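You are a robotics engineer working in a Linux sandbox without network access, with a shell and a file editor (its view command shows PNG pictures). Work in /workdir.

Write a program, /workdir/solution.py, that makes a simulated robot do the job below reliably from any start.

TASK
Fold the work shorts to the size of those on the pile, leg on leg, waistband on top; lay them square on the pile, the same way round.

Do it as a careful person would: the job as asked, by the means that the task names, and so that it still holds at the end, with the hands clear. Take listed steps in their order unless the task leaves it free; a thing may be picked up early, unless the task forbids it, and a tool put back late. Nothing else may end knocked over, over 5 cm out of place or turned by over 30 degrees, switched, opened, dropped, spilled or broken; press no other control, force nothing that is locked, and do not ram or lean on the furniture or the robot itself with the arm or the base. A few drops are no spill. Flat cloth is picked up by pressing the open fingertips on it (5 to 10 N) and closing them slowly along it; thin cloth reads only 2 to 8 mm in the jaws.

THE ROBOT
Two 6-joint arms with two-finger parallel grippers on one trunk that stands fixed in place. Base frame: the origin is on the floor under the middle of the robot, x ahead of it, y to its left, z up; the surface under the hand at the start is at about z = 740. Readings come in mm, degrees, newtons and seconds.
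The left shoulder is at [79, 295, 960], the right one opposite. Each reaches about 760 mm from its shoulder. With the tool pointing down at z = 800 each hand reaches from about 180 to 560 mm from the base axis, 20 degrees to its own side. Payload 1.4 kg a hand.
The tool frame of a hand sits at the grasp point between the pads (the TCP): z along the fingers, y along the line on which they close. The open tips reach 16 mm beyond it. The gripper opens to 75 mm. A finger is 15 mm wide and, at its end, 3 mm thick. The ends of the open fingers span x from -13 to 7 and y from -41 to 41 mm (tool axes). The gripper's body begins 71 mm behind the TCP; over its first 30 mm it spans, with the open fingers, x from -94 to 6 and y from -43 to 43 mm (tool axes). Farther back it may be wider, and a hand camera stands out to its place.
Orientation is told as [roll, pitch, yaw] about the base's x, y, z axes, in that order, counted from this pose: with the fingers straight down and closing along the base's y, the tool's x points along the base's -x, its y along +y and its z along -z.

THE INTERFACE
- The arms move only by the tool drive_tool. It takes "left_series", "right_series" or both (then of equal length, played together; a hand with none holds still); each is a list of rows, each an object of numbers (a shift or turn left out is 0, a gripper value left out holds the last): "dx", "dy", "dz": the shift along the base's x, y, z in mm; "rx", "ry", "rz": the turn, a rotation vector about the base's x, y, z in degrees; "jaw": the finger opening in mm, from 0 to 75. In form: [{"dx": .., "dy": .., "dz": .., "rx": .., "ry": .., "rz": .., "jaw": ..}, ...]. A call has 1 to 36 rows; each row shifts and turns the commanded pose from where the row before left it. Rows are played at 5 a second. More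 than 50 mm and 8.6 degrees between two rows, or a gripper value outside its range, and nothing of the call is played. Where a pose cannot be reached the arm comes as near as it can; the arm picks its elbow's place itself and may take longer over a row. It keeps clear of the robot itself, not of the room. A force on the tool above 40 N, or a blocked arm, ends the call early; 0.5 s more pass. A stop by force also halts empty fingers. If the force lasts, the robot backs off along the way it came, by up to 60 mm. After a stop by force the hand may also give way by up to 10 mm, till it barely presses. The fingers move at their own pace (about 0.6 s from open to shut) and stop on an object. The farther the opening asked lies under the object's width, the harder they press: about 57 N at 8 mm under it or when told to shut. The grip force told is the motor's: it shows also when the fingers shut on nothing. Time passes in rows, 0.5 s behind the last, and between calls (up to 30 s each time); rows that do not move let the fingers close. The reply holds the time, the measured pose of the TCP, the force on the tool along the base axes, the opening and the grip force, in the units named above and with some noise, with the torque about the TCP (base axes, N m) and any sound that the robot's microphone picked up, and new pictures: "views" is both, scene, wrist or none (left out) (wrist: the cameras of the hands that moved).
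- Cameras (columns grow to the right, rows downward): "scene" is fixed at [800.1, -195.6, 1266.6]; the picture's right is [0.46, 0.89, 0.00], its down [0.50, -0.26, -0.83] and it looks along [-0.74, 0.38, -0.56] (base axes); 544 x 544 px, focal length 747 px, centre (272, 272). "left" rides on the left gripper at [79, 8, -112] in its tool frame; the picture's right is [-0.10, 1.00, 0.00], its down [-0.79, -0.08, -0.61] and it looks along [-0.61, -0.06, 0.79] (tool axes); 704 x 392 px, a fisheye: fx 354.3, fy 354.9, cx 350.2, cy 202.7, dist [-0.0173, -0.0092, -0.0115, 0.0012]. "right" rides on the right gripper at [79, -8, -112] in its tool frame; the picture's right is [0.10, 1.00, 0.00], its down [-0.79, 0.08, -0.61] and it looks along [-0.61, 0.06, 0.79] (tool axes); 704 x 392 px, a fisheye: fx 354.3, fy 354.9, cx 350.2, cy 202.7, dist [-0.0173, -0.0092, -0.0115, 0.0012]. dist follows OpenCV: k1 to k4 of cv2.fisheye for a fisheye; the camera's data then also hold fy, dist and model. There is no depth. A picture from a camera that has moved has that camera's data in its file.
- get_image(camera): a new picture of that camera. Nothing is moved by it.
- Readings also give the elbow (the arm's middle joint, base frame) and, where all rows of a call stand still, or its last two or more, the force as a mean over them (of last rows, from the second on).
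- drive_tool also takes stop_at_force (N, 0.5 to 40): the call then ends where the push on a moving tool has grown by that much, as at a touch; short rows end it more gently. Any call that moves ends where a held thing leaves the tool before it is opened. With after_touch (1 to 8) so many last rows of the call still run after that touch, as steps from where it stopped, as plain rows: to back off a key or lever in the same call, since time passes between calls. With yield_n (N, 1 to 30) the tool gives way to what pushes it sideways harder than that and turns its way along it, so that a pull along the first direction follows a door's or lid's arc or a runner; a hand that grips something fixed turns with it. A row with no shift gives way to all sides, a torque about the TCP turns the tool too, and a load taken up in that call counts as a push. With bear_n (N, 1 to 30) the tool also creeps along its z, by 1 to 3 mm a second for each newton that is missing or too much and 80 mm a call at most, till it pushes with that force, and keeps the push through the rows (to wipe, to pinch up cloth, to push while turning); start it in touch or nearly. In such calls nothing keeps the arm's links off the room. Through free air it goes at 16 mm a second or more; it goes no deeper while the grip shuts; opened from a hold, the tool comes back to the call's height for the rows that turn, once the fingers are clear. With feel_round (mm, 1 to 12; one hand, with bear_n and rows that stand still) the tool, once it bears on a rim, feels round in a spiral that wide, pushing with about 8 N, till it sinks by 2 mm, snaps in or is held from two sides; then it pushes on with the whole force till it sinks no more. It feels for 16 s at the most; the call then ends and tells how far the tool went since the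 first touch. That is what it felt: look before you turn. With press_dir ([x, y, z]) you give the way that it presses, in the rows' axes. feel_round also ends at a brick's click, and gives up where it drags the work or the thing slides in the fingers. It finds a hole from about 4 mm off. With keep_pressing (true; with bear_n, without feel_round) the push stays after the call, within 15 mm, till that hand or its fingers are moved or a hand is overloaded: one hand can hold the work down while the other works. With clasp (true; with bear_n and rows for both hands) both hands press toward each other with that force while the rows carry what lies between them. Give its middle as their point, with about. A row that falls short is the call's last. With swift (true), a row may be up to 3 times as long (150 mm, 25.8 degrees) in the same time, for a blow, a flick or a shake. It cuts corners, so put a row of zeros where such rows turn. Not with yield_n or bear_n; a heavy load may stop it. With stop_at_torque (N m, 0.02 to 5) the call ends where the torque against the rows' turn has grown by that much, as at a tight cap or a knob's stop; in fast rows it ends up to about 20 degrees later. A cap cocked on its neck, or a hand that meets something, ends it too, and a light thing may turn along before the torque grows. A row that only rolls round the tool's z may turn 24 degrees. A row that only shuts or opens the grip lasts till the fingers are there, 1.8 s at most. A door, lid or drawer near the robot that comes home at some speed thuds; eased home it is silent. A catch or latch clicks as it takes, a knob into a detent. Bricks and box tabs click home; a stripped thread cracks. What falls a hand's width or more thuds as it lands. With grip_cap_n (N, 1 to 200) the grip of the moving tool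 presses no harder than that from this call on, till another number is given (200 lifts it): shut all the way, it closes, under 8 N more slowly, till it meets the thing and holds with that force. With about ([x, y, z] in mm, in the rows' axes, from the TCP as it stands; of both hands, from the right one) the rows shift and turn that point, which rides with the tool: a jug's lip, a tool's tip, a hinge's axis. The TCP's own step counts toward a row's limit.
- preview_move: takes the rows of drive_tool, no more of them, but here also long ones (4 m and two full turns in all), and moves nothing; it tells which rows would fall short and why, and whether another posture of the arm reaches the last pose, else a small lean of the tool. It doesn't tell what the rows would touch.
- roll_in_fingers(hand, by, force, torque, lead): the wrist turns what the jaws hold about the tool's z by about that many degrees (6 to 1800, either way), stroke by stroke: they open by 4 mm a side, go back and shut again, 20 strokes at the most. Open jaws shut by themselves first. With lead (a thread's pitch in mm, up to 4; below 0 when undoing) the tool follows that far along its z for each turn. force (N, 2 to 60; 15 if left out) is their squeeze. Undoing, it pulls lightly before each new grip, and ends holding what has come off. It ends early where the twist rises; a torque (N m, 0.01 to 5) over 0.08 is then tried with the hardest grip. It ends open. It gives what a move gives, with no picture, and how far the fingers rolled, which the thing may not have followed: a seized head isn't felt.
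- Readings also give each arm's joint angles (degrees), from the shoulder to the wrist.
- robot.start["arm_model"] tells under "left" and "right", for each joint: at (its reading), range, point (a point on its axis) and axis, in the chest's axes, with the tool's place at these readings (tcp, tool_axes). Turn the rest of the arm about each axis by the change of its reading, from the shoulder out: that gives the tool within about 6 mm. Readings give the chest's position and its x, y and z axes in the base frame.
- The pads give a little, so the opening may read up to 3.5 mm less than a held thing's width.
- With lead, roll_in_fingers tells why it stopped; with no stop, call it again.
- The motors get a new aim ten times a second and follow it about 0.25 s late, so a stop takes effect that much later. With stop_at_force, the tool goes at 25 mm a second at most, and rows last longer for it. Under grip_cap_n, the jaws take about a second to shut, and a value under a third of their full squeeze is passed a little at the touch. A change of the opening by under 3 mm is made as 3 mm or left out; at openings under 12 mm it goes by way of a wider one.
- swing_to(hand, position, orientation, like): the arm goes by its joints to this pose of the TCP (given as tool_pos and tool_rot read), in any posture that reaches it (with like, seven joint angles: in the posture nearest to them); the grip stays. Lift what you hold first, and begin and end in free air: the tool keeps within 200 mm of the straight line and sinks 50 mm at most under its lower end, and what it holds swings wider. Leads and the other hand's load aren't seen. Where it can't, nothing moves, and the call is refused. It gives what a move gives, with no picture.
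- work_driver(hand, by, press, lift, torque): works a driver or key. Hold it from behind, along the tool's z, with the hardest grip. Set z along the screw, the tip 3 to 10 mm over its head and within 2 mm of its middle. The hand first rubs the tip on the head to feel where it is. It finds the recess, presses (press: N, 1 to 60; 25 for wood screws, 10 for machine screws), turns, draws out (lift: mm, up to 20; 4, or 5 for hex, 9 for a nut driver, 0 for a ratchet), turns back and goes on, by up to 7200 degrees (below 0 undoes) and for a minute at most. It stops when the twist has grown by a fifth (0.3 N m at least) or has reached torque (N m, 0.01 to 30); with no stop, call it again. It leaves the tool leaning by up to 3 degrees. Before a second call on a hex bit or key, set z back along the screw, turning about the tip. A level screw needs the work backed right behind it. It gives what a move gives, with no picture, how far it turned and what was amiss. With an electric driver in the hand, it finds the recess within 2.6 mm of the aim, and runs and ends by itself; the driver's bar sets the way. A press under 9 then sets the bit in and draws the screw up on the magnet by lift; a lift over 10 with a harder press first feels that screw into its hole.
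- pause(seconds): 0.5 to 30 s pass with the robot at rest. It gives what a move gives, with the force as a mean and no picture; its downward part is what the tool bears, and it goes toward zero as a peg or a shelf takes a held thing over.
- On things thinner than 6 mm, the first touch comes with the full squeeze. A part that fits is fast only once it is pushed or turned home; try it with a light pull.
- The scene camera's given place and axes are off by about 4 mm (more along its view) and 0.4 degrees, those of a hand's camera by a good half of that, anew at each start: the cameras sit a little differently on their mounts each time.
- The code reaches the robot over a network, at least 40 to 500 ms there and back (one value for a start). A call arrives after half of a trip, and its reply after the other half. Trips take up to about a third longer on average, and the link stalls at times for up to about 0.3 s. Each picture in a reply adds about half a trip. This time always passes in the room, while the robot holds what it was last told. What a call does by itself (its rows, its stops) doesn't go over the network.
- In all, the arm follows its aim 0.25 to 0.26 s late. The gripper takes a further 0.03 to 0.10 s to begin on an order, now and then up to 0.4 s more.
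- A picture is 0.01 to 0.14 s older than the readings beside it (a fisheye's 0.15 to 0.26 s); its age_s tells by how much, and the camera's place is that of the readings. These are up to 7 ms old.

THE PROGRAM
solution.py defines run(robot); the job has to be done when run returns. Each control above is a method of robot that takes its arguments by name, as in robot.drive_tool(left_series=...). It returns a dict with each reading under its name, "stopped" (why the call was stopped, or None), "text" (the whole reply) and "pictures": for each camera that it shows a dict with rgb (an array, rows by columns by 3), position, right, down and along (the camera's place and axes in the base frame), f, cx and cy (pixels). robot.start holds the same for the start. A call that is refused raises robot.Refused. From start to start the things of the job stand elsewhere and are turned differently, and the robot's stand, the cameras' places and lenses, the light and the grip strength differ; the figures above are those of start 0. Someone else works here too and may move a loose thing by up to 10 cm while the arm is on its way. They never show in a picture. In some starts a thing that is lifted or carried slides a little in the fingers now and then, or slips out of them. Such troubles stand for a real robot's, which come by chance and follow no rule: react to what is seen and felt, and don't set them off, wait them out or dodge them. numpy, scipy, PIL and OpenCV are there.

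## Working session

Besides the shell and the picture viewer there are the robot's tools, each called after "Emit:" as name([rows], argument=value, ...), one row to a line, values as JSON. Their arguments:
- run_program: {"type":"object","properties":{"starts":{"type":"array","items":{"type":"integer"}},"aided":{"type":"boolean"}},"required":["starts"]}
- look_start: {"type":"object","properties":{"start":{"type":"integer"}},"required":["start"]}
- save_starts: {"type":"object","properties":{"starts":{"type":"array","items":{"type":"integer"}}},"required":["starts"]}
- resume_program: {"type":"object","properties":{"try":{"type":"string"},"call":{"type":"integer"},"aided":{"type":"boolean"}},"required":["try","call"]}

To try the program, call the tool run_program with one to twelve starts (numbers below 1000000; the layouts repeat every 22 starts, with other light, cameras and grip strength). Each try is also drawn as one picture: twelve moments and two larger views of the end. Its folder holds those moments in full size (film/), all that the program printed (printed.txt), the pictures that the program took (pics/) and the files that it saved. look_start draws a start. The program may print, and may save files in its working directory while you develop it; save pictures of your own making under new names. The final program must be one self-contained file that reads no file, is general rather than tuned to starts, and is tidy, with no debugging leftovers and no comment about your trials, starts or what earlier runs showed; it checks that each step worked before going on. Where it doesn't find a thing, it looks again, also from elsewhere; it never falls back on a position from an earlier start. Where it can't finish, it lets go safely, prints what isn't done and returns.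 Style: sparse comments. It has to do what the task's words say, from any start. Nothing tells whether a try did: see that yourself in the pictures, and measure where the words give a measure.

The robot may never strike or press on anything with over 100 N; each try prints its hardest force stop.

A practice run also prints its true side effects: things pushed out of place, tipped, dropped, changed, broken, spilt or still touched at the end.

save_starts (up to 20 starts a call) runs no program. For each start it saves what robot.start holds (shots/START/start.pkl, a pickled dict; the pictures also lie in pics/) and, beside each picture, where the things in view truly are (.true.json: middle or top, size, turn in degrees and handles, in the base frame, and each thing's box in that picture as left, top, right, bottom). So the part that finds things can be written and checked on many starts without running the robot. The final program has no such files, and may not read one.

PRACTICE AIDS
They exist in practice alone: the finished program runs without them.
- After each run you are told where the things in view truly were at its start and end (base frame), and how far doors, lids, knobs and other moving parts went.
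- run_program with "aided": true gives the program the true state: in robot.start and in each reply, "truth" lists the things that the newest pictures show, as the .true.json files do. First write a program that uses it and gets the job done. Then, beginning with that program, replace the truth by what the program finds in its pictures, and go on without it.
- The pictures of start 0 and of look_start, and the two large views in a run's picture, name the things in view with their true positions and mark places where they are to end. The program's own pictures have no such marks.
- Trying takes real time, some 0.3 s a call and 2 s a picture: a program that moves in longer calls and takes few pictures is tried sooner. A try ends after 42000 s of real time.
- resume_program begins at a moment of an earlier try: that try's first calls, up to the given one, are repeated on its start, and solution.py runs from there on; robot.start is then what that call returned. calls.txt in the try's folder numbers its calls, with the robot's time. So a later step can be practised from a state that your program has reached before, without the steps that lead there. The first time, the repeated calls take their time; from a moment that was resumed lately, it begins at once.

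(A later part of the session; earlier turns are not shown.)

```bash
cd /workdir && cat src/e_job.py
```

```text
def across(body, line, span, rise, roll=35):
    """Poses of both hands on the cross fold, the left one at the line's origin."""
    return body.pair_like((line.at(0, 0, rise), line.yaw - 90, 46, roll), (line.at(0, -span, rise), line.yaw - 90, 0, roll),
                          width=35, costs=(1.5, 1.5, 0.3))


class Landing:
    """How the shorts, hanging by their cross fold, come to lie on the pile.

    They are laid along a line that the left arm can follow, swung square about the left hand,
    and drawn home by the right hand alone where the pile lies beyond the left one.
    """

    RUN, LOW, AXIS, TRAIL = 280.0, 27.0, 47.0, 220.0
    SPOT = np.array([35.0, -38.0])

    def __init__(self, body, pile, span, lengths):
        self.body, self.frame, self.span = body, pile.frame, span
        self.top = pile.height + 11 - TABLE
        for _, draw, slew, offset in sorted(self.choices())[:12]:
            try:
                self.plan(draw, slew, np.array(offset), *lengths)
                return
            except Trouble:
                continue
        raise Trouble("the pile is out of reach")

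    def choices(self):
        """Ways within the arms' length, as cost, length of the draw, turn of the line and its offset."""
        left, right = (self.body.arms[hand].base for hand in HANDS)
        for draw in [0, *range(60, 241, 30)]:
            for aside in range(0, max(draw // 2, 1), 5):
                offset = spin(self.AXIS) @ [draw, aside]
                for slew in range(0, 60, 2):
                    line = Frame(self.frame.world(self.SPOT + offset), self.frame.yaw + slew)
                    ends = line.world([[0, 0], [self.RUN, 0], [self.RUN, -self.span]])
                    reach = np.linalg.norm(ends - [left, left, right], axis=1)
                    if reach.max() < 762:
                        strain = max(slew - 30, 0) + 0.3 * max(reach[0] - 745, 0) + max(270 - line.origin[0], 0)
                        yield slew + draw / 8 + aside + strain, draw, slew, tuple(offset)
                        break

    def plan(self, draw, slew, offset, waist, legs):
        yaw, low = self.frame.yaw, self.top + self.LOW
        # The cloth trails the hands, so they swing a little past square.
        over = min(slew / 3.6, 8) * (0.6 if draw else 1)
        spot = self.frame.world(self.SPOT + (offset if draw else spin(slew) @ [over, 0]))
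        profile = [(self.RUN, waist - 2), (self.RUN, waist - 42), (250, waist - 72), (210, legs - 44), (165, legs - 66),
                   (120, legs - 94), (70, 80), (30, 45), (0, self.LOW)]
        self.laying = [across(self.body, Frame(spot + spin(yaw + slew) @ [run, 0], yaw + slew), self.span, self.top + rise)
                       for run, rise in profile]
        angles = [*np.linspace(slew, -over, 5)[1:], *([] if draw else [0])]
        self.squaring = [across(self.body, Frame(spot, yaw + angle), self.span, low) for angle in angles]
        self.draw, self.slew, self.offset = draw, slew, offset

    def way_home(self, start):
        """The right hand's way, bent so that the bundle, which follows it like a cart, ends square."""
        if not self.draw:
            return []
        start, home = self.frame.local(start), self.SPOT - [11, self.span + 3]

        def way(bend):
            corner = start + (home - start) * [0.5 - bend, 0.5 + bend]
            return np.vstack([np.linspace(start, corner, 11)[1:], np.linspace(corner, home, 11)[1:]])

        def askew(bend):
            tail = home + spin(self.AXIS) @ [self.TRAIL, 0] + self.offset
            for point in way(bend):
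                tail = point + (tail - point) * self.TRAIL / np.linalg.norm(tail - point)
            return heading(tail - home) - self.AXIS

        best = min(np.arange(0, 0.51, 0.05), key=lambda bend: abs(askew(bend)))
        centred = way(best) + np.linspace([0, 0], [2.2, -2], 20) * askew(best)
        return [self.frame.at(u, v, self.top + self.LOW) for u, v in centred[4::5]]


class Job:
    SURVEY = [((520, 200, 935), -20, 20), ((300, 450, 960), -5, -8), ((310, 230, 960), -95, 0)]
    HEM_GRIP, WAIST_GRIP, HOVER = 62.0, 33.0, 45.0
    SKEW, OFF = 10.0, -5.0

    def __init__(self, robot):
        self.body = Body(robot)
        self.arms, self.eyes = self.body.arms, Eyes(self.body)
        self.left_to_do = "the shorts are neither folded nor on the pile"

    def run(self):
        self.survey()
        self.persist(self.fold_lengthwise, self.find_open)
        self.find_halved()
        self.left_to_do = "the shorts lie leg on leg but are not folded across or on the pile"
        self.persist(self.fold_across, self.find_halved)
        self.inspect()

    def persist(self, step, find):
        for attempt in range(3):
            try:
                return step(attempt)
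            except Again as reason:
                print(f"Once more: {reason}.")
                find()
        step(3)

    # Looking

    def pictures(self):
        return [self.eyes.locate(shot) for shot in self.eyes.shots()]

    def look(self, *stations):
        shots = []
        for station in stations:
            poses = {hand: self.arms[hand].pose_like(*view, width=OPEN) for hand, view in station.items()}
            self.body.swing(poses, jaw=14, views="both", rest=1)
            shots += self.pictures()
        return shots

    def look_over(self, centre, attempt):
        x, y = np.clip(centre, [400, -120], [500, 150]) + np.multiply(attempt, [-15, 0])
        side, z = 200 + 35 * attempt, 975 + 20 * attempt
        return self.look({"left": ((x + 45, y + side, z), -28, 0), "right": ((x + 45, y - side, z), 28, 0)},
                         {"left": ((x - 110, y + side, z), -88, -8), "right": ((x - 110, y - side - 30, z), 88, -8)})

    def look_at_pile(self, attempt=0):
        x, y = max(self.pile_centre[0], 300) + 20 * attempt, self.pile_centre[1]
        places = [(x, max(y + side, self.arms["right"].wall + 200), 990 + 20 * attempt) for side in (120, -50)]
        shots = self.look(*({"right": (place, -90, -25)} for place in places))
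        return [shot for shot in shots if shot.arm is self.arms["right"]]

    def survey(self):
        shots = self.eyes.shots()
        for (x, y, z), yaw, lean in self.SURVEY:
            self.body.swing({"left": ((x, y, z), aim(yaw, lean)), "right": ((x, -y, z), aim(-yaw, lean))},
                            views="both" if y > 400 else "wrist", rest=1)
            shots += self.eyes.shots()
        self.eyes.calibrate(shots)
        self.arms["right"].wall = table_end(shots)
        pieces = patches(*cloth_map(shots))
        if len(pieces) < 2:
            shots = self.look_over((450, 120), 1) + self.look_over((450, -120), 2)
            pieces = patches(*cloth_map(shots))
        if len(pieces) < 2:
            raise Trouble("the shorts and their pile are not both to be seen")
        self.centre, self.pile_centre = (cells.mean(axis=0) for cells, _ in pieces[:2])
        self.shorts = None
        self.find_open(shots)

    def find_open(self, shots=()):
        for attempt in range(3):
            pieces = patches(*cloth_map(shots or self.look_over(self.centre, attempt)))
            shots = ()
            if not pieces:
                continue
            cells, self.rim = pieces[0]
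            self.centre, self.lie = cells.mean(axis=0), Shorts(cells, self.rim)
            if self.lie.flat:
                self.shorts = self.shorts or self.lie
                return
        raise Trouble("the shorts are not seen to lie open and flat")

    def find_halved(self):
        shorts = self.shorts
        seam = np.arange(shorts.crotch, shorts.length)
        outline = np.vstack([shorts.rim[shorts.rim[:, 1] < 0], np.c_[seam, 0 * seam]])
        for attempt in range(3):
            centre = self.half.world(outline.mean(axis=0))
            pieces = patches(*cloth_map(self.look_over(centre, attempt)))
            if not pieces:
                continue
            cells, self.rim = min(pieces, key=lambda piece: np.linalg.norm(piece[0].mean(axis=0) - centre))
            guess = Frame(self.half.origin + cells.mean(axis=0) - centre, self.half.yaw)
            self.half, self.share = fit_outline(outline, self.rim, guess)
            if self.share > 0.7:
                u, v = self.half.local(self.rim).T
                self.ends = np.percentile(u[np.abs(v + 110) < 50], [20, 80])
                return
        raise Trouble("the legs do not lie on each other")

    def find_pile(self):
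        for attempt in range(3):
            self.pile = Pile(self.shorts, self.look_at_pile(attempt), self.pile_centre)
            self.pile_centre = self.pile.centre
            if self.pile.found:
                return
        raise Trouble("the pile's edges are not to be made out")

    def pile_moved(self):
        """Takes up the pile's new place if the last pictures show it elsewhere."""
        shots = [shot for shot in self.pictures() if shot.arm is self.arms["right"]]
        seen = Pile(self.shorts, shots, self.pile_centre, self.pile)
        corners = [[0, 0], [self.pile.length, -self.pile.width]]
        if not seen.found or np.abs(seen.frame.world(corners) - self.pile.frame.world(corners)).max() < 16:
            return False
        self.pile, self.pile_centre = seen, seen.centre
        return True

    # Gripping

    def grip_pose(self, hand, place, yaw, lean=0.0, width=OPEN):
        return self.arms[hand].pose_like(place, yaw, lean, width=width, costs=(4, 1, 0), rise=self.HOVER)

    def approach(self, poses, others=None):
        """Hovers over the grips and makes sure that the cloth still lies where it was seen."""
        high = {hand: self.arms[hand].pose_like(place + [0, 50 if hand == "left" else -50, 130], *angles_of(axes) * [1, 0.7, 1],
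                                                width=OPEN) for hand, (place, axes) in poses.items()}
        self.body.swing({**high, **(others or {})}, jaw=OPEN)
        self.body.swing(raised(poses, self.HOVER), views="both", rest=1)
        blue, seen = cloth_map(self.pictures())
        away = cKDTree(self.rim).query(border(blue > 0, seen & (blue <= 0)))[0]
        self.away = away[away < 110]
        if len(self.away) > 150 and np.percentile(self.away, 45) > 12:
            self.body.swing(high)
            raise Again("the shorts have been moved")

    def pinch(self, poses, width, force):
        """Presses the open fingertips on the cloth, closes them along it and lifts it a little."""
        body = self.body
        body.move(raised(poses, 18), step=15, jaw=width)
        body.settle(poses)
        body.move(poses, step=6, push=-2 * UP)
        body.press(poses, force)
        body.jaws(poses, np.r_[np.linspace(width, 0, 5)[1:], 0])
        grips = {hand: (self.arms[hand].pose()[0], axes) for hand, (_, axes) in poses.items()}
        body.move(raised(grips, 30), step=10, push=1.5 * UP)
        return grips

    def make_sure(self, grips, hands, least):
        """Spreads the cloth out again unless these hands have all of its layers."""
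        if all(self.arms[hand].holds(least) for hand in hands):
            return
        for hand, pose in grips.items():
            self.body.move({hand: pose}, step=8, push=-2 * UP)
            if self.arms[hand].holds():
                self.body.press([hand], 7)
            self.body.jaws([hand], [20, 40, 60])
            self.body.move(raised({hand: pose}, self.HOVER), step=15, push=0 * UP)
            self.body.swing({hand: self.arms[hand].pose_like(pose[0] + [0, 90 if hand == "left" else -90, 140], *angles_of(pose[1]))})
        raise Again("the fingers missed some of the cloth")

    def carry(self, *stages, **options):
        self.body.move(*stages, **options)
        for hand in stages[-1]:
            if not self.arms[hand].holds():
                raise Trouble(f"the cloth slipped from the {hand} hand")

    def drop_ridge(self, grips):
        self.body.move(raised(grips, 14), step=15, push=0 * UP)
        self.body.jaws(grips, [20, 40])
        self.body.move(raised(grips, 70))

    # Leg on leg

    def bring_near(self, attempt):
        """Draws the shorts toward the left arm till it reaches their waistband."""
        frame = self.lie.frame
        waist = frame.world([self.shorts.length - self.WAIST_GRIP, 0]) - self.arms["left"].base
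        if np.linalg.norm(waist) < 672:
            return False
        way = spin(90 + np.clip(0.4 * (frame.origin[0] - 190), -20, 40))[:, 0]
        far = min(range(0, 300, 5), key=lambda length: max(np.linalg.norm(waist + length * way), 640))
        along, across = way @ spin(frame.yaw)
        u = np.clip(0.45 * self.shorts.length + 250 * along / across, 50, self.shorts.length - 50)
        poses = {"left": self.grip_pose("left", frame.at(u, self.lie.half_width(u) - 42, 2), frame.yaw, width=45)}
        self.approach(poses)
        grips = self.pinch(poses, 45, 8 + 2 * attempt)
        self.make_sure(grips, grips, 1)
        grips = {"left": self.arms["left"].pose_like(grips["left"][0] + np.r_[far * way, 0], *angles_of(poses["left"][1]), rise=70)}
        self.body.move(raised(grips, 25), step=15)
        self.drop_ridge(grips)
        self.centre = self.centre + far * way
        self.find_open()
        return True

    def left_aside(self):
        return {"left": self.arms["left"].pose_like((520, max(self.centre[1], 0) + 280, 920), -20, 30)}

    def close_legs(self, attempt):
        """A pinch at the crotch draws the legs together, so that one grip spans both inseams."""
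        frame = self.lie.frame
        if self.lie.between_legs(self.HEM_GRIP)[1] < 32:
            return False
        poses = {"right": self.grip_pose("right", frame.at(self.shorts.crotch + 12, 0, 2), frame.yaw)}
        self.approach(poses, self.left_aside())
        self.drop_ridge(self.pinch(poses, OPEN, 8 + 2 * attempt))
        self.find_open()
        return True

    def grip_centre_seam(self, attempt):
        frame, force = self.lie.frame, 8 + 2 * attempt
        middle = self.lie.between_legs(self.HEM_GRIP)[0]
        hem = {"right": self.grip_pose("right", frame.at(self.HEM_GRIP, middle + self.OFF, 2), frame.yaw)}
        waist = {"left": self.grip_pose("left", frame.at(self.shorts.length - self.WAIST_GRIP, self.OFF, 2), frame.yaw, 30)}
        self.approach(hem, self.left_aside())
        grips = self.pinch(hem, 72, force)
        self.make_sure(grips, hem, 2.6)

        # The right wrist leans away to let the left arm pass.
        place, (yaw, lean, _) = grips["right"][0] + 22 * UP, angles_of(hem["right"][1])
        passing = [self.arms["left"].joints_for(*raised(waist, rise)["left"]) for rise in (0, self.HOVER)]
        for roll in range(0, 41, 8):
            aside = self.arms["right"].pose_like(place, yaw, lean, roll)
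            if min(self.body.gap({"left": q, "right": self.arms["right"].joints_for(*aside)}, 40) for q in passing) > 60:
                break
        self.body.move({"right": aside})
        self.body.swing(raised(waist, self.HOVER))
        grips = {**self.pinch(waist, OPEN, force), **grips}
        self.make_sure(grips, waist, 4 if attempt < 2 else 1)
        return grips, roll

    def fold_lengthwise(self, attempt):
        """Hangs the shorts by their centre seam and lays them down sideways, one leg on the other."""
        for prepare in (self.bring_near, self.close_legs):
            if prepare(attempt):
                prepare(attempt)
        grips, aside = self.grip_centre_seam(attempt)
        span = np.linalg.norm(grips["left"][0] - grips["right"][0]) - 3
        leans = {hand: angles_of(axes)[1] for hand, (_, axes) in grips.items()}
        hem = self.shorts.half_width(0) - 70
        waist = self.shorts.half_width(self.shorts.length) - 32

        def held(x, y, yaw, hem_rise, waist_rise, rolls=(0, 0)):
            line = Frame([x, y], yaw)
            far = line.at(np.sqrt(span ** 2 - (hem_rise - waist_rise) ** 2), 0, waist_rise)
            return self.body.pair_like((far, yaw - 9, min(leans["left"], 44), rolls[0]),
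                                       (line.at(0, 0, hem_rise), yaw, leans["right"], rolls[1]), costs=(1, 1.5, 0.7))

        def laid(share, hem_rise, waist_rise, roll=0):
            return held(*first + share * (last - first), hem_rise, waist_rise, (roll, roll))

        first, last = np.array([340.0, -270.0, 33.0]), np.array([245.0, 110.0, 26.0])
        x, y, _ = grips["right"][0]
        self.body.move(held(x + 10, y - 30, self.lie.frame.yaw + 6, 130, 110, (0, aside)),
                       held(x + 40, y - 90, 15, hem + 45, waist + 60, (0, aside)), laid(0, hem + 45, waist + 55), rest=2)
        hanging = all(arm.holds() for arm in self.arms.values())
        self.body.move(laid(0.03, hem + 35, waist + 45), laid(0.2, hem + 4, waist + 17), step=20)
        self.body.move(laid(0.42, hem - 32, waist - 10), laid(0.62, hem - 80, waist - 37), step=20)
        self.body.move(laid(0.78, hem - 145, waist - 78, -10), laid(0.91, 52, 44, -20), laid(1, 20, 20, -25), step=20, push=0 * UP)
        self.body.jaws(HANDS, [25, 50])
        self.body.move(laid(1.07, 28, 28, -20), laid(1.1, 100, 100, -10), step=20)
        self.half = Frame(Frame(last[:2], last[2]).world([-self.HEM_GRIP, 60]), last[2] - 5)
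        if not hanging:
            print("The shorts slipped from a hand while they hung.")

    # Across, and onto the pile

    def fold_across(self, attempt):
        """Hangs the halved shorts by their cross fold and lays them on the pile, legs first."""
        self.find_pile()
        half, body = self.half, self.body
        waist = self.pile.length - 12
        legs = self.shorts.length - waist
        fold, inset = self.ends.mean() + (legs - waist) / 2, 30 + 5 * attempt
        outer = inset + 5 - self.shorts.half_width(legs)
        poses = {"left": self.grip_pose("left", half.at(fold, -inset, 4), half.yaw - 90, 46),
                 "right": self.grip_pose("right", half.at(fold - self.SKEW, outer, 4), half.yaw - 90)}
        self.approach(poses)
        grips = self.pinch(poses, OPEN, 9 + 2 * attempt)
        self.make_sure(grips, HANDS, 4)

        place = grips["left"][0][:2]
        span = np.linalg.norm(place - grips["right"][0][:2]) - 1
        self.carry(across(body, Frame(place, half.yaw), span, 150, 5),
                   across(body, Frame(place + [20, -20], half.yaw), span, waist + 30, 20),
                   across(body, Frame(place + [130, -170], half.yaw), span, waist + 30, 20), step=20, views="wrist", rest=1)
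        self.pile_moved()
        landing = self.plan = Landing(body, self.pile, span, (waist, legs))
        self.carry(landing.laying[0], rest=2)
        self.left_to_do = "the folded shorts do not lie square on the pile"
        body.move(*landing.laying[1:-3], step=20)
        body.move(*landing.laying[-3:], step=20, push=0.4 * UP)
        body.move(*landing.squaring, step=12)
        ends = landing.squaring[-1]
        self.release("left", ends, [-12, 45, 18], [0, 90, 110])
        for point in landing.way_home(ends["right"][0]):
            pull = point - ends["right"][0]
            ends = {"right": self.arms["right"].pose_like(point, self.pile.frame.yaw - 90, 0, 35, width=35, costs=(1, 1, 0.5))}
            self.carry(ends, step=12, push=pull / np.linalg.norm(pull) + 0.4 * UP)
        self.release("right", ends, [-35, 0, 22], [-35, 20, 110])

    def release(self, hand, poses, *shifts):
        """Opens a hand and draws it off the fold by shifts along the pile's axes."""
        place, axes = poses[hand]
        self.body.jaws([hand], [20, 35])
        places = place + np.array(shifts) @ turn([0, 0, self.pile.frame.yaw]).T
        self.body.move(*({hand: self.arms[hand].pose_like(spot, *angles_of(axes), width=35, costs=(1, 1, 0.5))} for spot in places),
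                       step=20, push=0 * UP)

    def inspect(self):
        self.body.swing({"left": self.arms["left"].pose_like((400, 150, 960), -30, 10)})
        shots = self.look_at_pile()
        self.body.swing({"right": self.arms["right"].pose_like((330, -200, 990), 0, 0)})
        overhang = self.out = self.pile.overhang(shots)
        self.shots = shots
        if overhang is None:
            raise Trouble("the pile is not to be seen")
        if overhang.max() > 25:
            raise Trouble(f"they reach {overhang.max():.0f} mm beyond its edge")


def run(robot):
    job = Job(robot)
    try:
        job.run()
        print("The shorts are folded and lie on the pile.")
    except (Trouble, robot.Refused) as trouble:
        print(f"Not done: {job.left_to_do} ({trouble}).")
        job.body.let_go()
```

```bash
cd /workdir && cat src/c_vision.py src/d_shape.py
```

```text
class Shot:
    """A picture with its camera; a hand's camera is kept relative to the tool."""

    TILE, MARGIN = 510, 50

    def __init__(self, picture, arm=None):
        self.rgb, self.lens, self.arm = picture["rgb"], picture, arm
        self.axes = Rotation.from_matrix(np.array([picture["right"], picture["down"], picture["along"]]).T).as_matrix()
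        self.place = np.array(picture["position"], float)
        if arm:
            tip, tool = arm.reading
            self.q = arm.q.copy()
            self.mount = tool.T @ (self.place - tip), tool.T @ self.axes
            self.place, self.axes = self.expected()
        red, green, blue = np.moveaxis(cv2.GaussianBlur(self.rgb.astype(np.float32), (0, 0), 0.8), -1, 0)
        hue = (blue - red) / (blue + red + 25)
        self.cloth = (hue > 0.13) & (green > red + 3)
        self.wood = (hue < -0.25) & (red > green + 8)
        self.bare = (hue < -0.1) & (red > blue + 22) & (red > green + 5) | self.wood
        self.hue = hue

    def expected(self):
        tip, tool = self.arm.true_chain(self.q)[:2]
        return tip + tool @ self.mount[0], tool @ self.mount[1]

    def bent(self, angle):
        return angle * np.polyval(np.r_[self.lens["dist"][::-1], 1], angle ** 2)

    def pixels(self, points):
        lens, local = self.lens, (points - self.place) @ self.axes
        if "dist" in lens:
            radius = np.hypot(local[..., 0], local[..., 1]) + 1e-9
            angle = np.arctan2(radius, local[..., 2])
            scale = np.where(angle < 1.02, self.bent(angle), 9) / radius
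        else:
            scale = 1 / np.maximum(local[..., 2], 1)
        return local[..., :2] * scale[..., None] * [lens["f"], lens.get("fy", lens["f"])] + [lens["cx"], lens["cy"]] - 0.5

    def from_above(self, layer, grid, height):
        maps = self.pixels(np.dstack([grid, np.full(grid.shape[:2], height)])).astype(np.float32)
        return cv2.remap(layer.astype(np.float32), np.clip(maps, -9, 2000), None, cv2.INTER_LINEAR)

    def grain(self, wood, corner, cell):
        """The marks on one tile of the table: strength, place and look of each."""
        side = np.arange(-self.MARGIN, self.TILE + self.MARGIN) * cell
        grid = np.dstack(np.meshgrid(side, side, indexing="ij")) + corner
        if self.from_above(wood, grid[::8, ::8], TABLE).sum() < 20:
            return []
        wood = cv2.erode((self.from_above(wood, grid, TABLE) > 0.99).astype(np.float32), np.ones((7, 7)))
        shade = np.log(self.from_above(self.rgb[..., :2].mean(axis=2), grid, TABLE) + 10)
        total, weight = (cv2.GaussianBlur(layer, (0, 0), 14 / cell) for layer in (shade * wood, wood))
        grain = np.clip(128 + 500 * (shade - total / (weight + 1e-6)) * wood, 0, 255).astype(np.uint8)
        inner = cv2.erode(wood, np.ones((9, 9))) * np.pad(np.ones((self.TILE, self.TILE)), self.MARGIN)
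        keys, looks = cv2.SIFT_create(1000, contrastThreshold=0.02).detectAndCompute(grain, inner.astype(np.uint8))
        return [np.r_[key.response, np.array(key.pt[::-1]) * cell + grid[0, 0], TABLE, looks[i]]
                for i, key in enumerate(keys)]

    def find_marks(self):
        """Grain marks of the table, as rays in the camera's axes."""
        rise = self.place[2] - TABLE
        cell = np.clip(1.2 * rise / self.lens["f"], 0.6, 1.3)
        wood = ndimage.binary_closing(self.wood, iterations=2)
        corners = np.arange(-1.5, 1) * self.TILE * cell
        marks = np.reshape([mark for x in corners for y in corners
                            for mark in self.grain(wood, self.place[:2] + [x, y], cell)], (-1, 132))
        marks = marks[np.abs(marks[:, 1:3] - self.place[:2]).max(axis=1) < min(2.6 * rise, 750)]
        marks = marks[np.argsort(-marks[:, 0])[:1500]]
        rays = (marks[:, 1:4] - self.place) @ self.axes
        self.rays, self.looks = rays / np.linalg.norm(rays, axis=1, keepdims=True), marks[:, 4:].astype(np.float32)


def on_table(rays, place, axes, height=TABLE):
    rays = rays @ axes.T
    return place + rays * ((height - place[2]) / np.minimum(rays[:, 2:], -0.02))


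def shared_marks(a, b):
    if min(len(a.rays), len(b.rays)) < 8:
        return None
    spots_a, spots_b = (on_table(s.rays, s.place, s.axes)[:, :2] for s in (a, b))
    unlike = (a.looks ** 2).sum(1)[:, None] + (b.looks ** 2).sum(1) - 2 * a.looks @ b.looks.T
    best = unlike.argmin(axis=1)
    two = np.partition(unlike, 1, axis=1)[:, :2]
    i = np.flatnonzero((two[:, 0] < 0.72 * two[:, 1]) & (np.linalg.norm(spots_a - spots_b[best], axis=1) < 200))
    i = i[np.unique(np.round(spots_b[best[i]]), axis=0, return_index=True)[1]]
    if len(i) < 8:
        return None
    _, agree = cv2.estimateAffine2D(spots_a[i], spots_b[best[i]], ransacReprojThreshold=6.0)
    i = i[agree.ravel() > 0]
    if len(i) < 8:
        return None
    i = i[::len(i) // 40 + 1]
    return a.rays[i], b.rays[best[i]]


def mark_terms(shot, rays):
    """Where the rays meet the table, how that changes with the camera's pose, and a pixel's size there."""
    spots = on_table(rays, shot.place, shot.axes)
    reach = spots - shot.place
    slide = np.zeros((len(rays), 2, 3))
    slide[:, :, :2], slide[:, :, 2] = np.eye(2), -reach[:, :2] / reach[:, 2:]
    change = np.concatenate([slide, np.radians(np.cross(reach[:, None], slide))], axis=2)
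    return spots[:, :2], change, (reach ** 2).sum(axis=1) / -reach[:, 2] / shot.lens["f"]


def adjust(shots, links, arms=()):
    """Fits these shots' poses and these arms' joint offsets, so that shared marks coincide."""
    column = {id(thing): slice(6 * i, 6 * i + 6) for i, thing in enumerate([*shots, *arms])}
    told = {id(shot): (shot.place, shot.axes) for shot in shots}
    leeway = np.array([0.7, 0.6, 2.0, 5.0, 2.0, 3.0])
    size = 6 * len(column)
    for scale in (60, 20, 6, 2, 1, 1):
        normal, pull = np.zeros((size, size)), np.zeros(size)

        def add(miss, *parts):
            parts = [(column[id(thing)], jac) for thing, jac in parts if id(thing) in column]
            for i, first in parts:
                pull[i] += first.T @ miss
                for j, second in parts:
                    normal[i, j] += first.T @ second

        for a, b, rays_a, rays_b in links:
            (spots_a, jac_a, pixel_a), (spots_b, jac_b, pixel_b) = mark_terms(a, rays_a), mark_terms(b, rays_b)
            weight = 1 / np.hypot(np.hypot(pixel_a, pixel_b), np.linalg.norm(spots_a - spots_b, axis=1) / scale)
            weight = 1.5 * np.repeat(weight, 2)[:, None]
            add((spots_a - spots_b).ravel() * weight[:, 0], (a, jac_a.reshape(-1, 6) * weight), (b, -jac_b.reshape(-1, 6) * weight))
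        trust = np.diag([1 / 3, 1 / 3, 1 / 3, 2.5, 2.5, 2.5])
        for shot in shots:
            place, axes = shot.expected() if shot.arm else told[id(shot)]
            parts = [(shot, trust)]
            if shot.arm:
                tip, _, jacobian = shot.arm.true_chain(shot.q)
                jacobian[:3] = np.radians(jacobian[:3] + np.cross(jacobian[3:].T, place - tip).T)
                parts.append((shot.arm, -trust @ jacobian))
            add(trust @ np.r_[shot.place - place, turn_vector(shot.axes @ axes.T)], *parts)
        for arm in arms:
            add(arm.offsets / leeway, (arm, np.diag(1 / leeway)))
        step = -np.linalg.solve(normal, pull)
        for shot in shots:
            change = step[column[id(shot)]]
            shot.place, shot.axes = shot.place + change[:3], turn(change[3:]) @ shot.axes
        for arm in arms:
            arm.set_offsets(arm.offsets + step[column[id(arm)]])


class Eyes:
    """Ties all pictures, and with them both arms, to the grain of the table."""

    def __init__(self, body):
        self.body, self.anchors = body, []

    def shots(self, reply=None):
        shots = [Shot(picture, self.body.arms.get(name)) for name, picture in (reply or self.body.reply)["pictures"].items()]
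        for shot in shots:
            shot.find_marks()
        return shots

    def calibrate(self, shots):
        pairs = [(a, b, shared_marks(a, b)) for i, a in enumerate(shots) for b in shots[:i]]
        links = [(a, b, *marks) for a, b, marks in pairs if marks]
        adjust(shots, links, self.body.arms.values())
        self.anchors = [shot for shot in shots if sum(len(link[2]) for link in links if shot in link[:2]) > 40]

    def locate(self, shot):
        pairs = [(other, shared_marks(shot, other)) for other in self.anchors]
        links = [(shot, other, *marks) for other, marks in pairs if marks]
        adjust([shot], links)
        return shot


CELL = 2.0
GRID = np.dstack(np.meshgrid(np.arange(60, 950, CELL), np.arange(-950, 700, CELL), indexing="ij"))


def cloth_map(shots, height=TABLE + 4):
    """For each cell of the table, how blue it looks, and whether it was seen at all."""
    votes, total = np.zeros(GRID.shape[:2]), np.zeros(GRID.shape[:2])
    for shot in shots:
        clear = cv2.morphologyEx((shot.cloth | shot.bare).astype(np.uint8), cv2.MORPH_CLOSE, np.ones((7, 7)))
        clear = cv2.erode(cv2.morphologyEx(clear, cv2.MORPH_OPEN, np.ones((9, 9))), np.ones((5, 5)))
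        layers = shot.from_above(np.dstack([clear * np.clip((shot.hue + 0.08) / 0.3, -1, 1), clear]), GRID, height)
        rise = shot.place[2] - height
        far = ((GRID - shot.place[:2]) ** 2).sum(axis=2) + rise ** 2
        weight = (rise ** 2 / far) ** 3 * (shot.lens["f"] / max(rise, 250)) ** 2
        votes += weight * layers[..., 0]
        total += weight * layers[..., 1]
    seen = total > 0.004
    return np.where(seen, votes / np.maximum(total, 1e-9), 0), seen


def table_end(shots):
    """The y at which the wood ends on the right; a wall may stand there."""
    grid = GRID[100:370:3, GRID[0, :, 1] < -500]
    steps = 0
    for shot in shots:
        hue, seen = np.moveaxis(shot.from_above(np.dstack([shot.hue, shot.hue < -0.03]), grid, TABLE), -1, 0)
        hue, seen = ndimage.uniform_filter1d(hue, 7), ndimage.minimum_filter1d(seen, 7) > 0.99
        steps = steps + (np.clip(hue[:, :-8] - hue[:, 8:], -0.1, 0.1) * seen[:, :-8] * seen[:, 8:]).sum(axis=0)
    return grid[0, 4 + np.argmax(ndimage.gaussian_filter1d(steps, 3)), 1] if steps.max() > 7 else -np.inf


def border(piece, bare):
    return GRID[(piece & ndimage.binary_dilation(bare)) | (bare & ndimage.binary_dilation(piece))]


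def patches(blue, seen):
    """Each piece of cloth, largest first: its cells, and the seen points of its outline."""
    mask = (blue > 0).astype(np.uint8)
    cores, count = ndimage.label(cv2.distanceTransform(mask, cv2.DIST_L2, 5) > 35 / CELL)
    if not count:
        return []
    away, nearest = ndimage.distance_transform_edt(cores == 0, return_indices=True)
    owner = cores[tuple(nearest)] * mask * (away < 70 / CELL)
    found = [(GRID[owner == label], border(owner == label, seen & (blue <= 0))) for label in range(1, count + 1)]
    return sorted(found, key=lambda piece: -len(piece[0]))


class Frame:
    """Axes on the table: u runs toward the waistband, v to its left."""

    def __init__(self, origin, yaw):
        self.origin, self.yaw = np.array(origin, float), float(yaw)

    def world(self, points):
        return self.origin + np.asarray(points, float) @ spin(self.yaw).T

    def local(self, points):
        return (np.asarray(points, float)[..., :2] - self.origin) @ spin(self.yaw)

    def at(self, u, v, height=0.0):
        return np.r_[self.world([u, v]), TABLE + height]


class Shorts:
    """The shorts lying open; the frame starts midway between the hems."""

    def __init__(self, cells, rim):
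        self.flat = False
        if len(rim) < 500:
            return
        frame, even = self.mirror_line(cells.mean(axis=0), rim)
        u, v = frame.local(cells).T
        if u[np.abs(v) < 10].sum() < 0:
            frame.yaw = wrap(frame.yaw + 180)
        u, v = frame.local(rim).T
        hems, waist = u[(u < u.min() + 25) & (np.abs(v) > 60)], u[(u > u.max() - 30) & (np.abs(v) < 120)]
        middle = u[np.abs(v) < 5]
        if even < 0.5 or not (len(hems) and len(waist) and len(middle)):
            return
        hem = np.median(hems)
        self.flat, self.frame = True, Frame(frame.world([hem, 0]), frame.yaw)
        self.rim, self.length, self.crotch = self.frame.local(rim), np.median(waist) - hem, middle.min() - hem
        rows = [(u, np.abs(self.rim[np.abs(self.rim[:, 0] - u) < 6, 1])) for u in np.arange(15, self.length - 12, 10)]
        self.sides = np.array([(u, np.median(v[v > v.max() - 25])) for u, v in rows if len(v)])

    @staticmethod
    def mirror_line(centre, rim):
        """The line about which the rim is most alike, and the share of it that has a mirror image."""
        tree, few = cKDTree(rim), rim[::4]

        def lopsided(x):
            frame = Frame(centre + spin(x[0]) @ [0, x[1]], x[0])
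            return tree.query(frame.world(frame.local(few) * [1, -1]))[0]

        yaw = min(np.arange(-90, 90, 3.0), key=lambda a: np.minimum(lopsided([a, 0]), 30).mean())
        best = minimize(lambda x: np.log1p((lopsided(x) / 3) ** 2).mean(), [yaw, 0], method="Nelder-Mead",
                        options={"initial_simplex": [[yaw, 0], [yaw + 2, 0], [yaw, 6]], "xatol": 0.05}).x
        return Frame(centre + spin(best[0]) @ [0, best[1]], best[0]), np.mean(lopsided(best) < 8)

    def half_width(self, u):
        return np.interp(u, *self.sides.T)

    def between_legs(self, u):
        """Middle and width of the gap between the legs."""
        v = self.rim[(np.abs(self.rim[:, 0] - u) < 8) & (np.abs(self.rim[:, 1]) < 100), 1]
        return (v.mean(), 2 * v.std()) if len(v) > 8 else (0.0, 0.0)


def fit_outline(outline, rim, frame):
    """The frame near the given one that lays a known outline on the seen rim, and the share that fits."""
    tree, rim = cKDTree(outline), rim[::3]
    x = np.r_[frame.origin, frame.yaw]
    for scale in (25, 4):
        fit = least_squares(lambda x: tree.query(Frame(x[:2], x[2]).local(rim))[0], x, loss="cauchy",
                            f_scale=scale, x_scale=[1, 1, 0.2], max_nfev=40)
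        x = fit.x
    return Frame(x[:2], x[2]), np.mean(fit.fun < 15)


class Pile:
    """The pile as folded shorts; the frame starts where the cross fold meets the centre seam."""

    def __init__(self, shorts, shots, centre, earlier=None):
        self.shorts, self.width, self.centre = shorts, shorts.half_width(0), centre
        self.length, self.height = (earlier.length, earlier.height) if earlier else (0.58 * shorts.length, TABLE + 20)
        self.found = False
        centres = [cells.mean(axis=0) for cells, _ in patches(*cloth_map(shots, self.height))]
        if centres:
            self.centre = min(centres, key=lambda other: np.linalg.norm(other - centre))
            sights = self.sights(shots)
            self.found = len(sights[0]) > 100 and self.fit(sights, 1 if earlier else 40)

    def fit(self, sights, size_leeway):
        """Fits place, turn, length and height to the rim; tells whether it matches all round."""
        def misses(x):
            self.centre, (self.length, self.height) = x[:2].copy(), x[3:]
            self.frame = Frame(Frame(x[:2], x[2]).world([-self.length / 2, self.width / 2]), wrap(x[2]))
            return np.minimum(*(self.beyond(self.rim(sights, height)) for height in (TABLE + 4, self.height)))

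        def refined(x, leeway, scale):
            return least_squares(misses, x, bounds=(x - leeway, x + leeway), loss="cauchy", f_scale=scale,
                                 x_scale=[1, 1, 0.3, 1, 1], max_nfev=40)

        seeds = [np.r_[self.centre, yaw, self.length, self.height] for yaw in range(-180, 180, 45)]
        rough = min((refined(seed, [120, 120, 40, 1, 1], 12) for seed in seeds), key=lambda result: result.cost)
        close = np.abs(misses(refined(rough.x, [30, 30, 15, size_leeway, size_leeway], 3).x)) < 10
        around = heading((self.rim(sights, self.height)[close] - self.centre).T)
        self.share, self.cover = close.mean(), len(np.unique(around // 10)) / 36
        return self.share > 0.75 and self.cover > 0.8

    def sights(self, shots):
        """Points of the cloth's rim near the pile, each with the camera that saw it."""
        points, cameras = [], []
        for shot in shots:
            blue, seen = cloth_map([shot], self.height)
            rim = border(blue > 0, seen & (blue <= 0))
            rim = rim[np.linalg.norm(rim - self.centre, axis=1) < 250][::3]
            points.append(np.c_[rim, np.full(len(rim), self.height)])
            cameras.append(np.tile(shot.place, (len(rim), 1)))
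        return np.vstack(points), np.vstack(cameras)

    @staticmethod
    def rim(sights, height):
        points, cameras = sights
        return (cameras + (points - cameras) * (height - cameras[:, 2:]) / (points - cameras)[:, 2:])[:, :2]

    def beyond(self, points):
        """How far points lie outside the pile's outline."""
        u, v = self.frame.local(points).T
        legs = self.shorts.length - self.length
        return np.minimum(np.max([-u, u - self.length, v, -v - self.shorts.half_width(legs + u)], axis=0),
                          np.max([-u, u - legs, v, -v - self.shorts.half_width(legs - u)], axis=0))

    def overhang(self, shots):
        """How far cloth on top of the pile reaches beyond its near, far, left and right edges."""
        points = self.frame.local(self.rim(self.sights(shots), self.height + 20))
        if len(points) < 100:
            return None
        (near, right), (far, left) = np.percentile(points, [2, 98], axis=0)
        return np.array([-near, far - self.length, left, -right - self.width])
```

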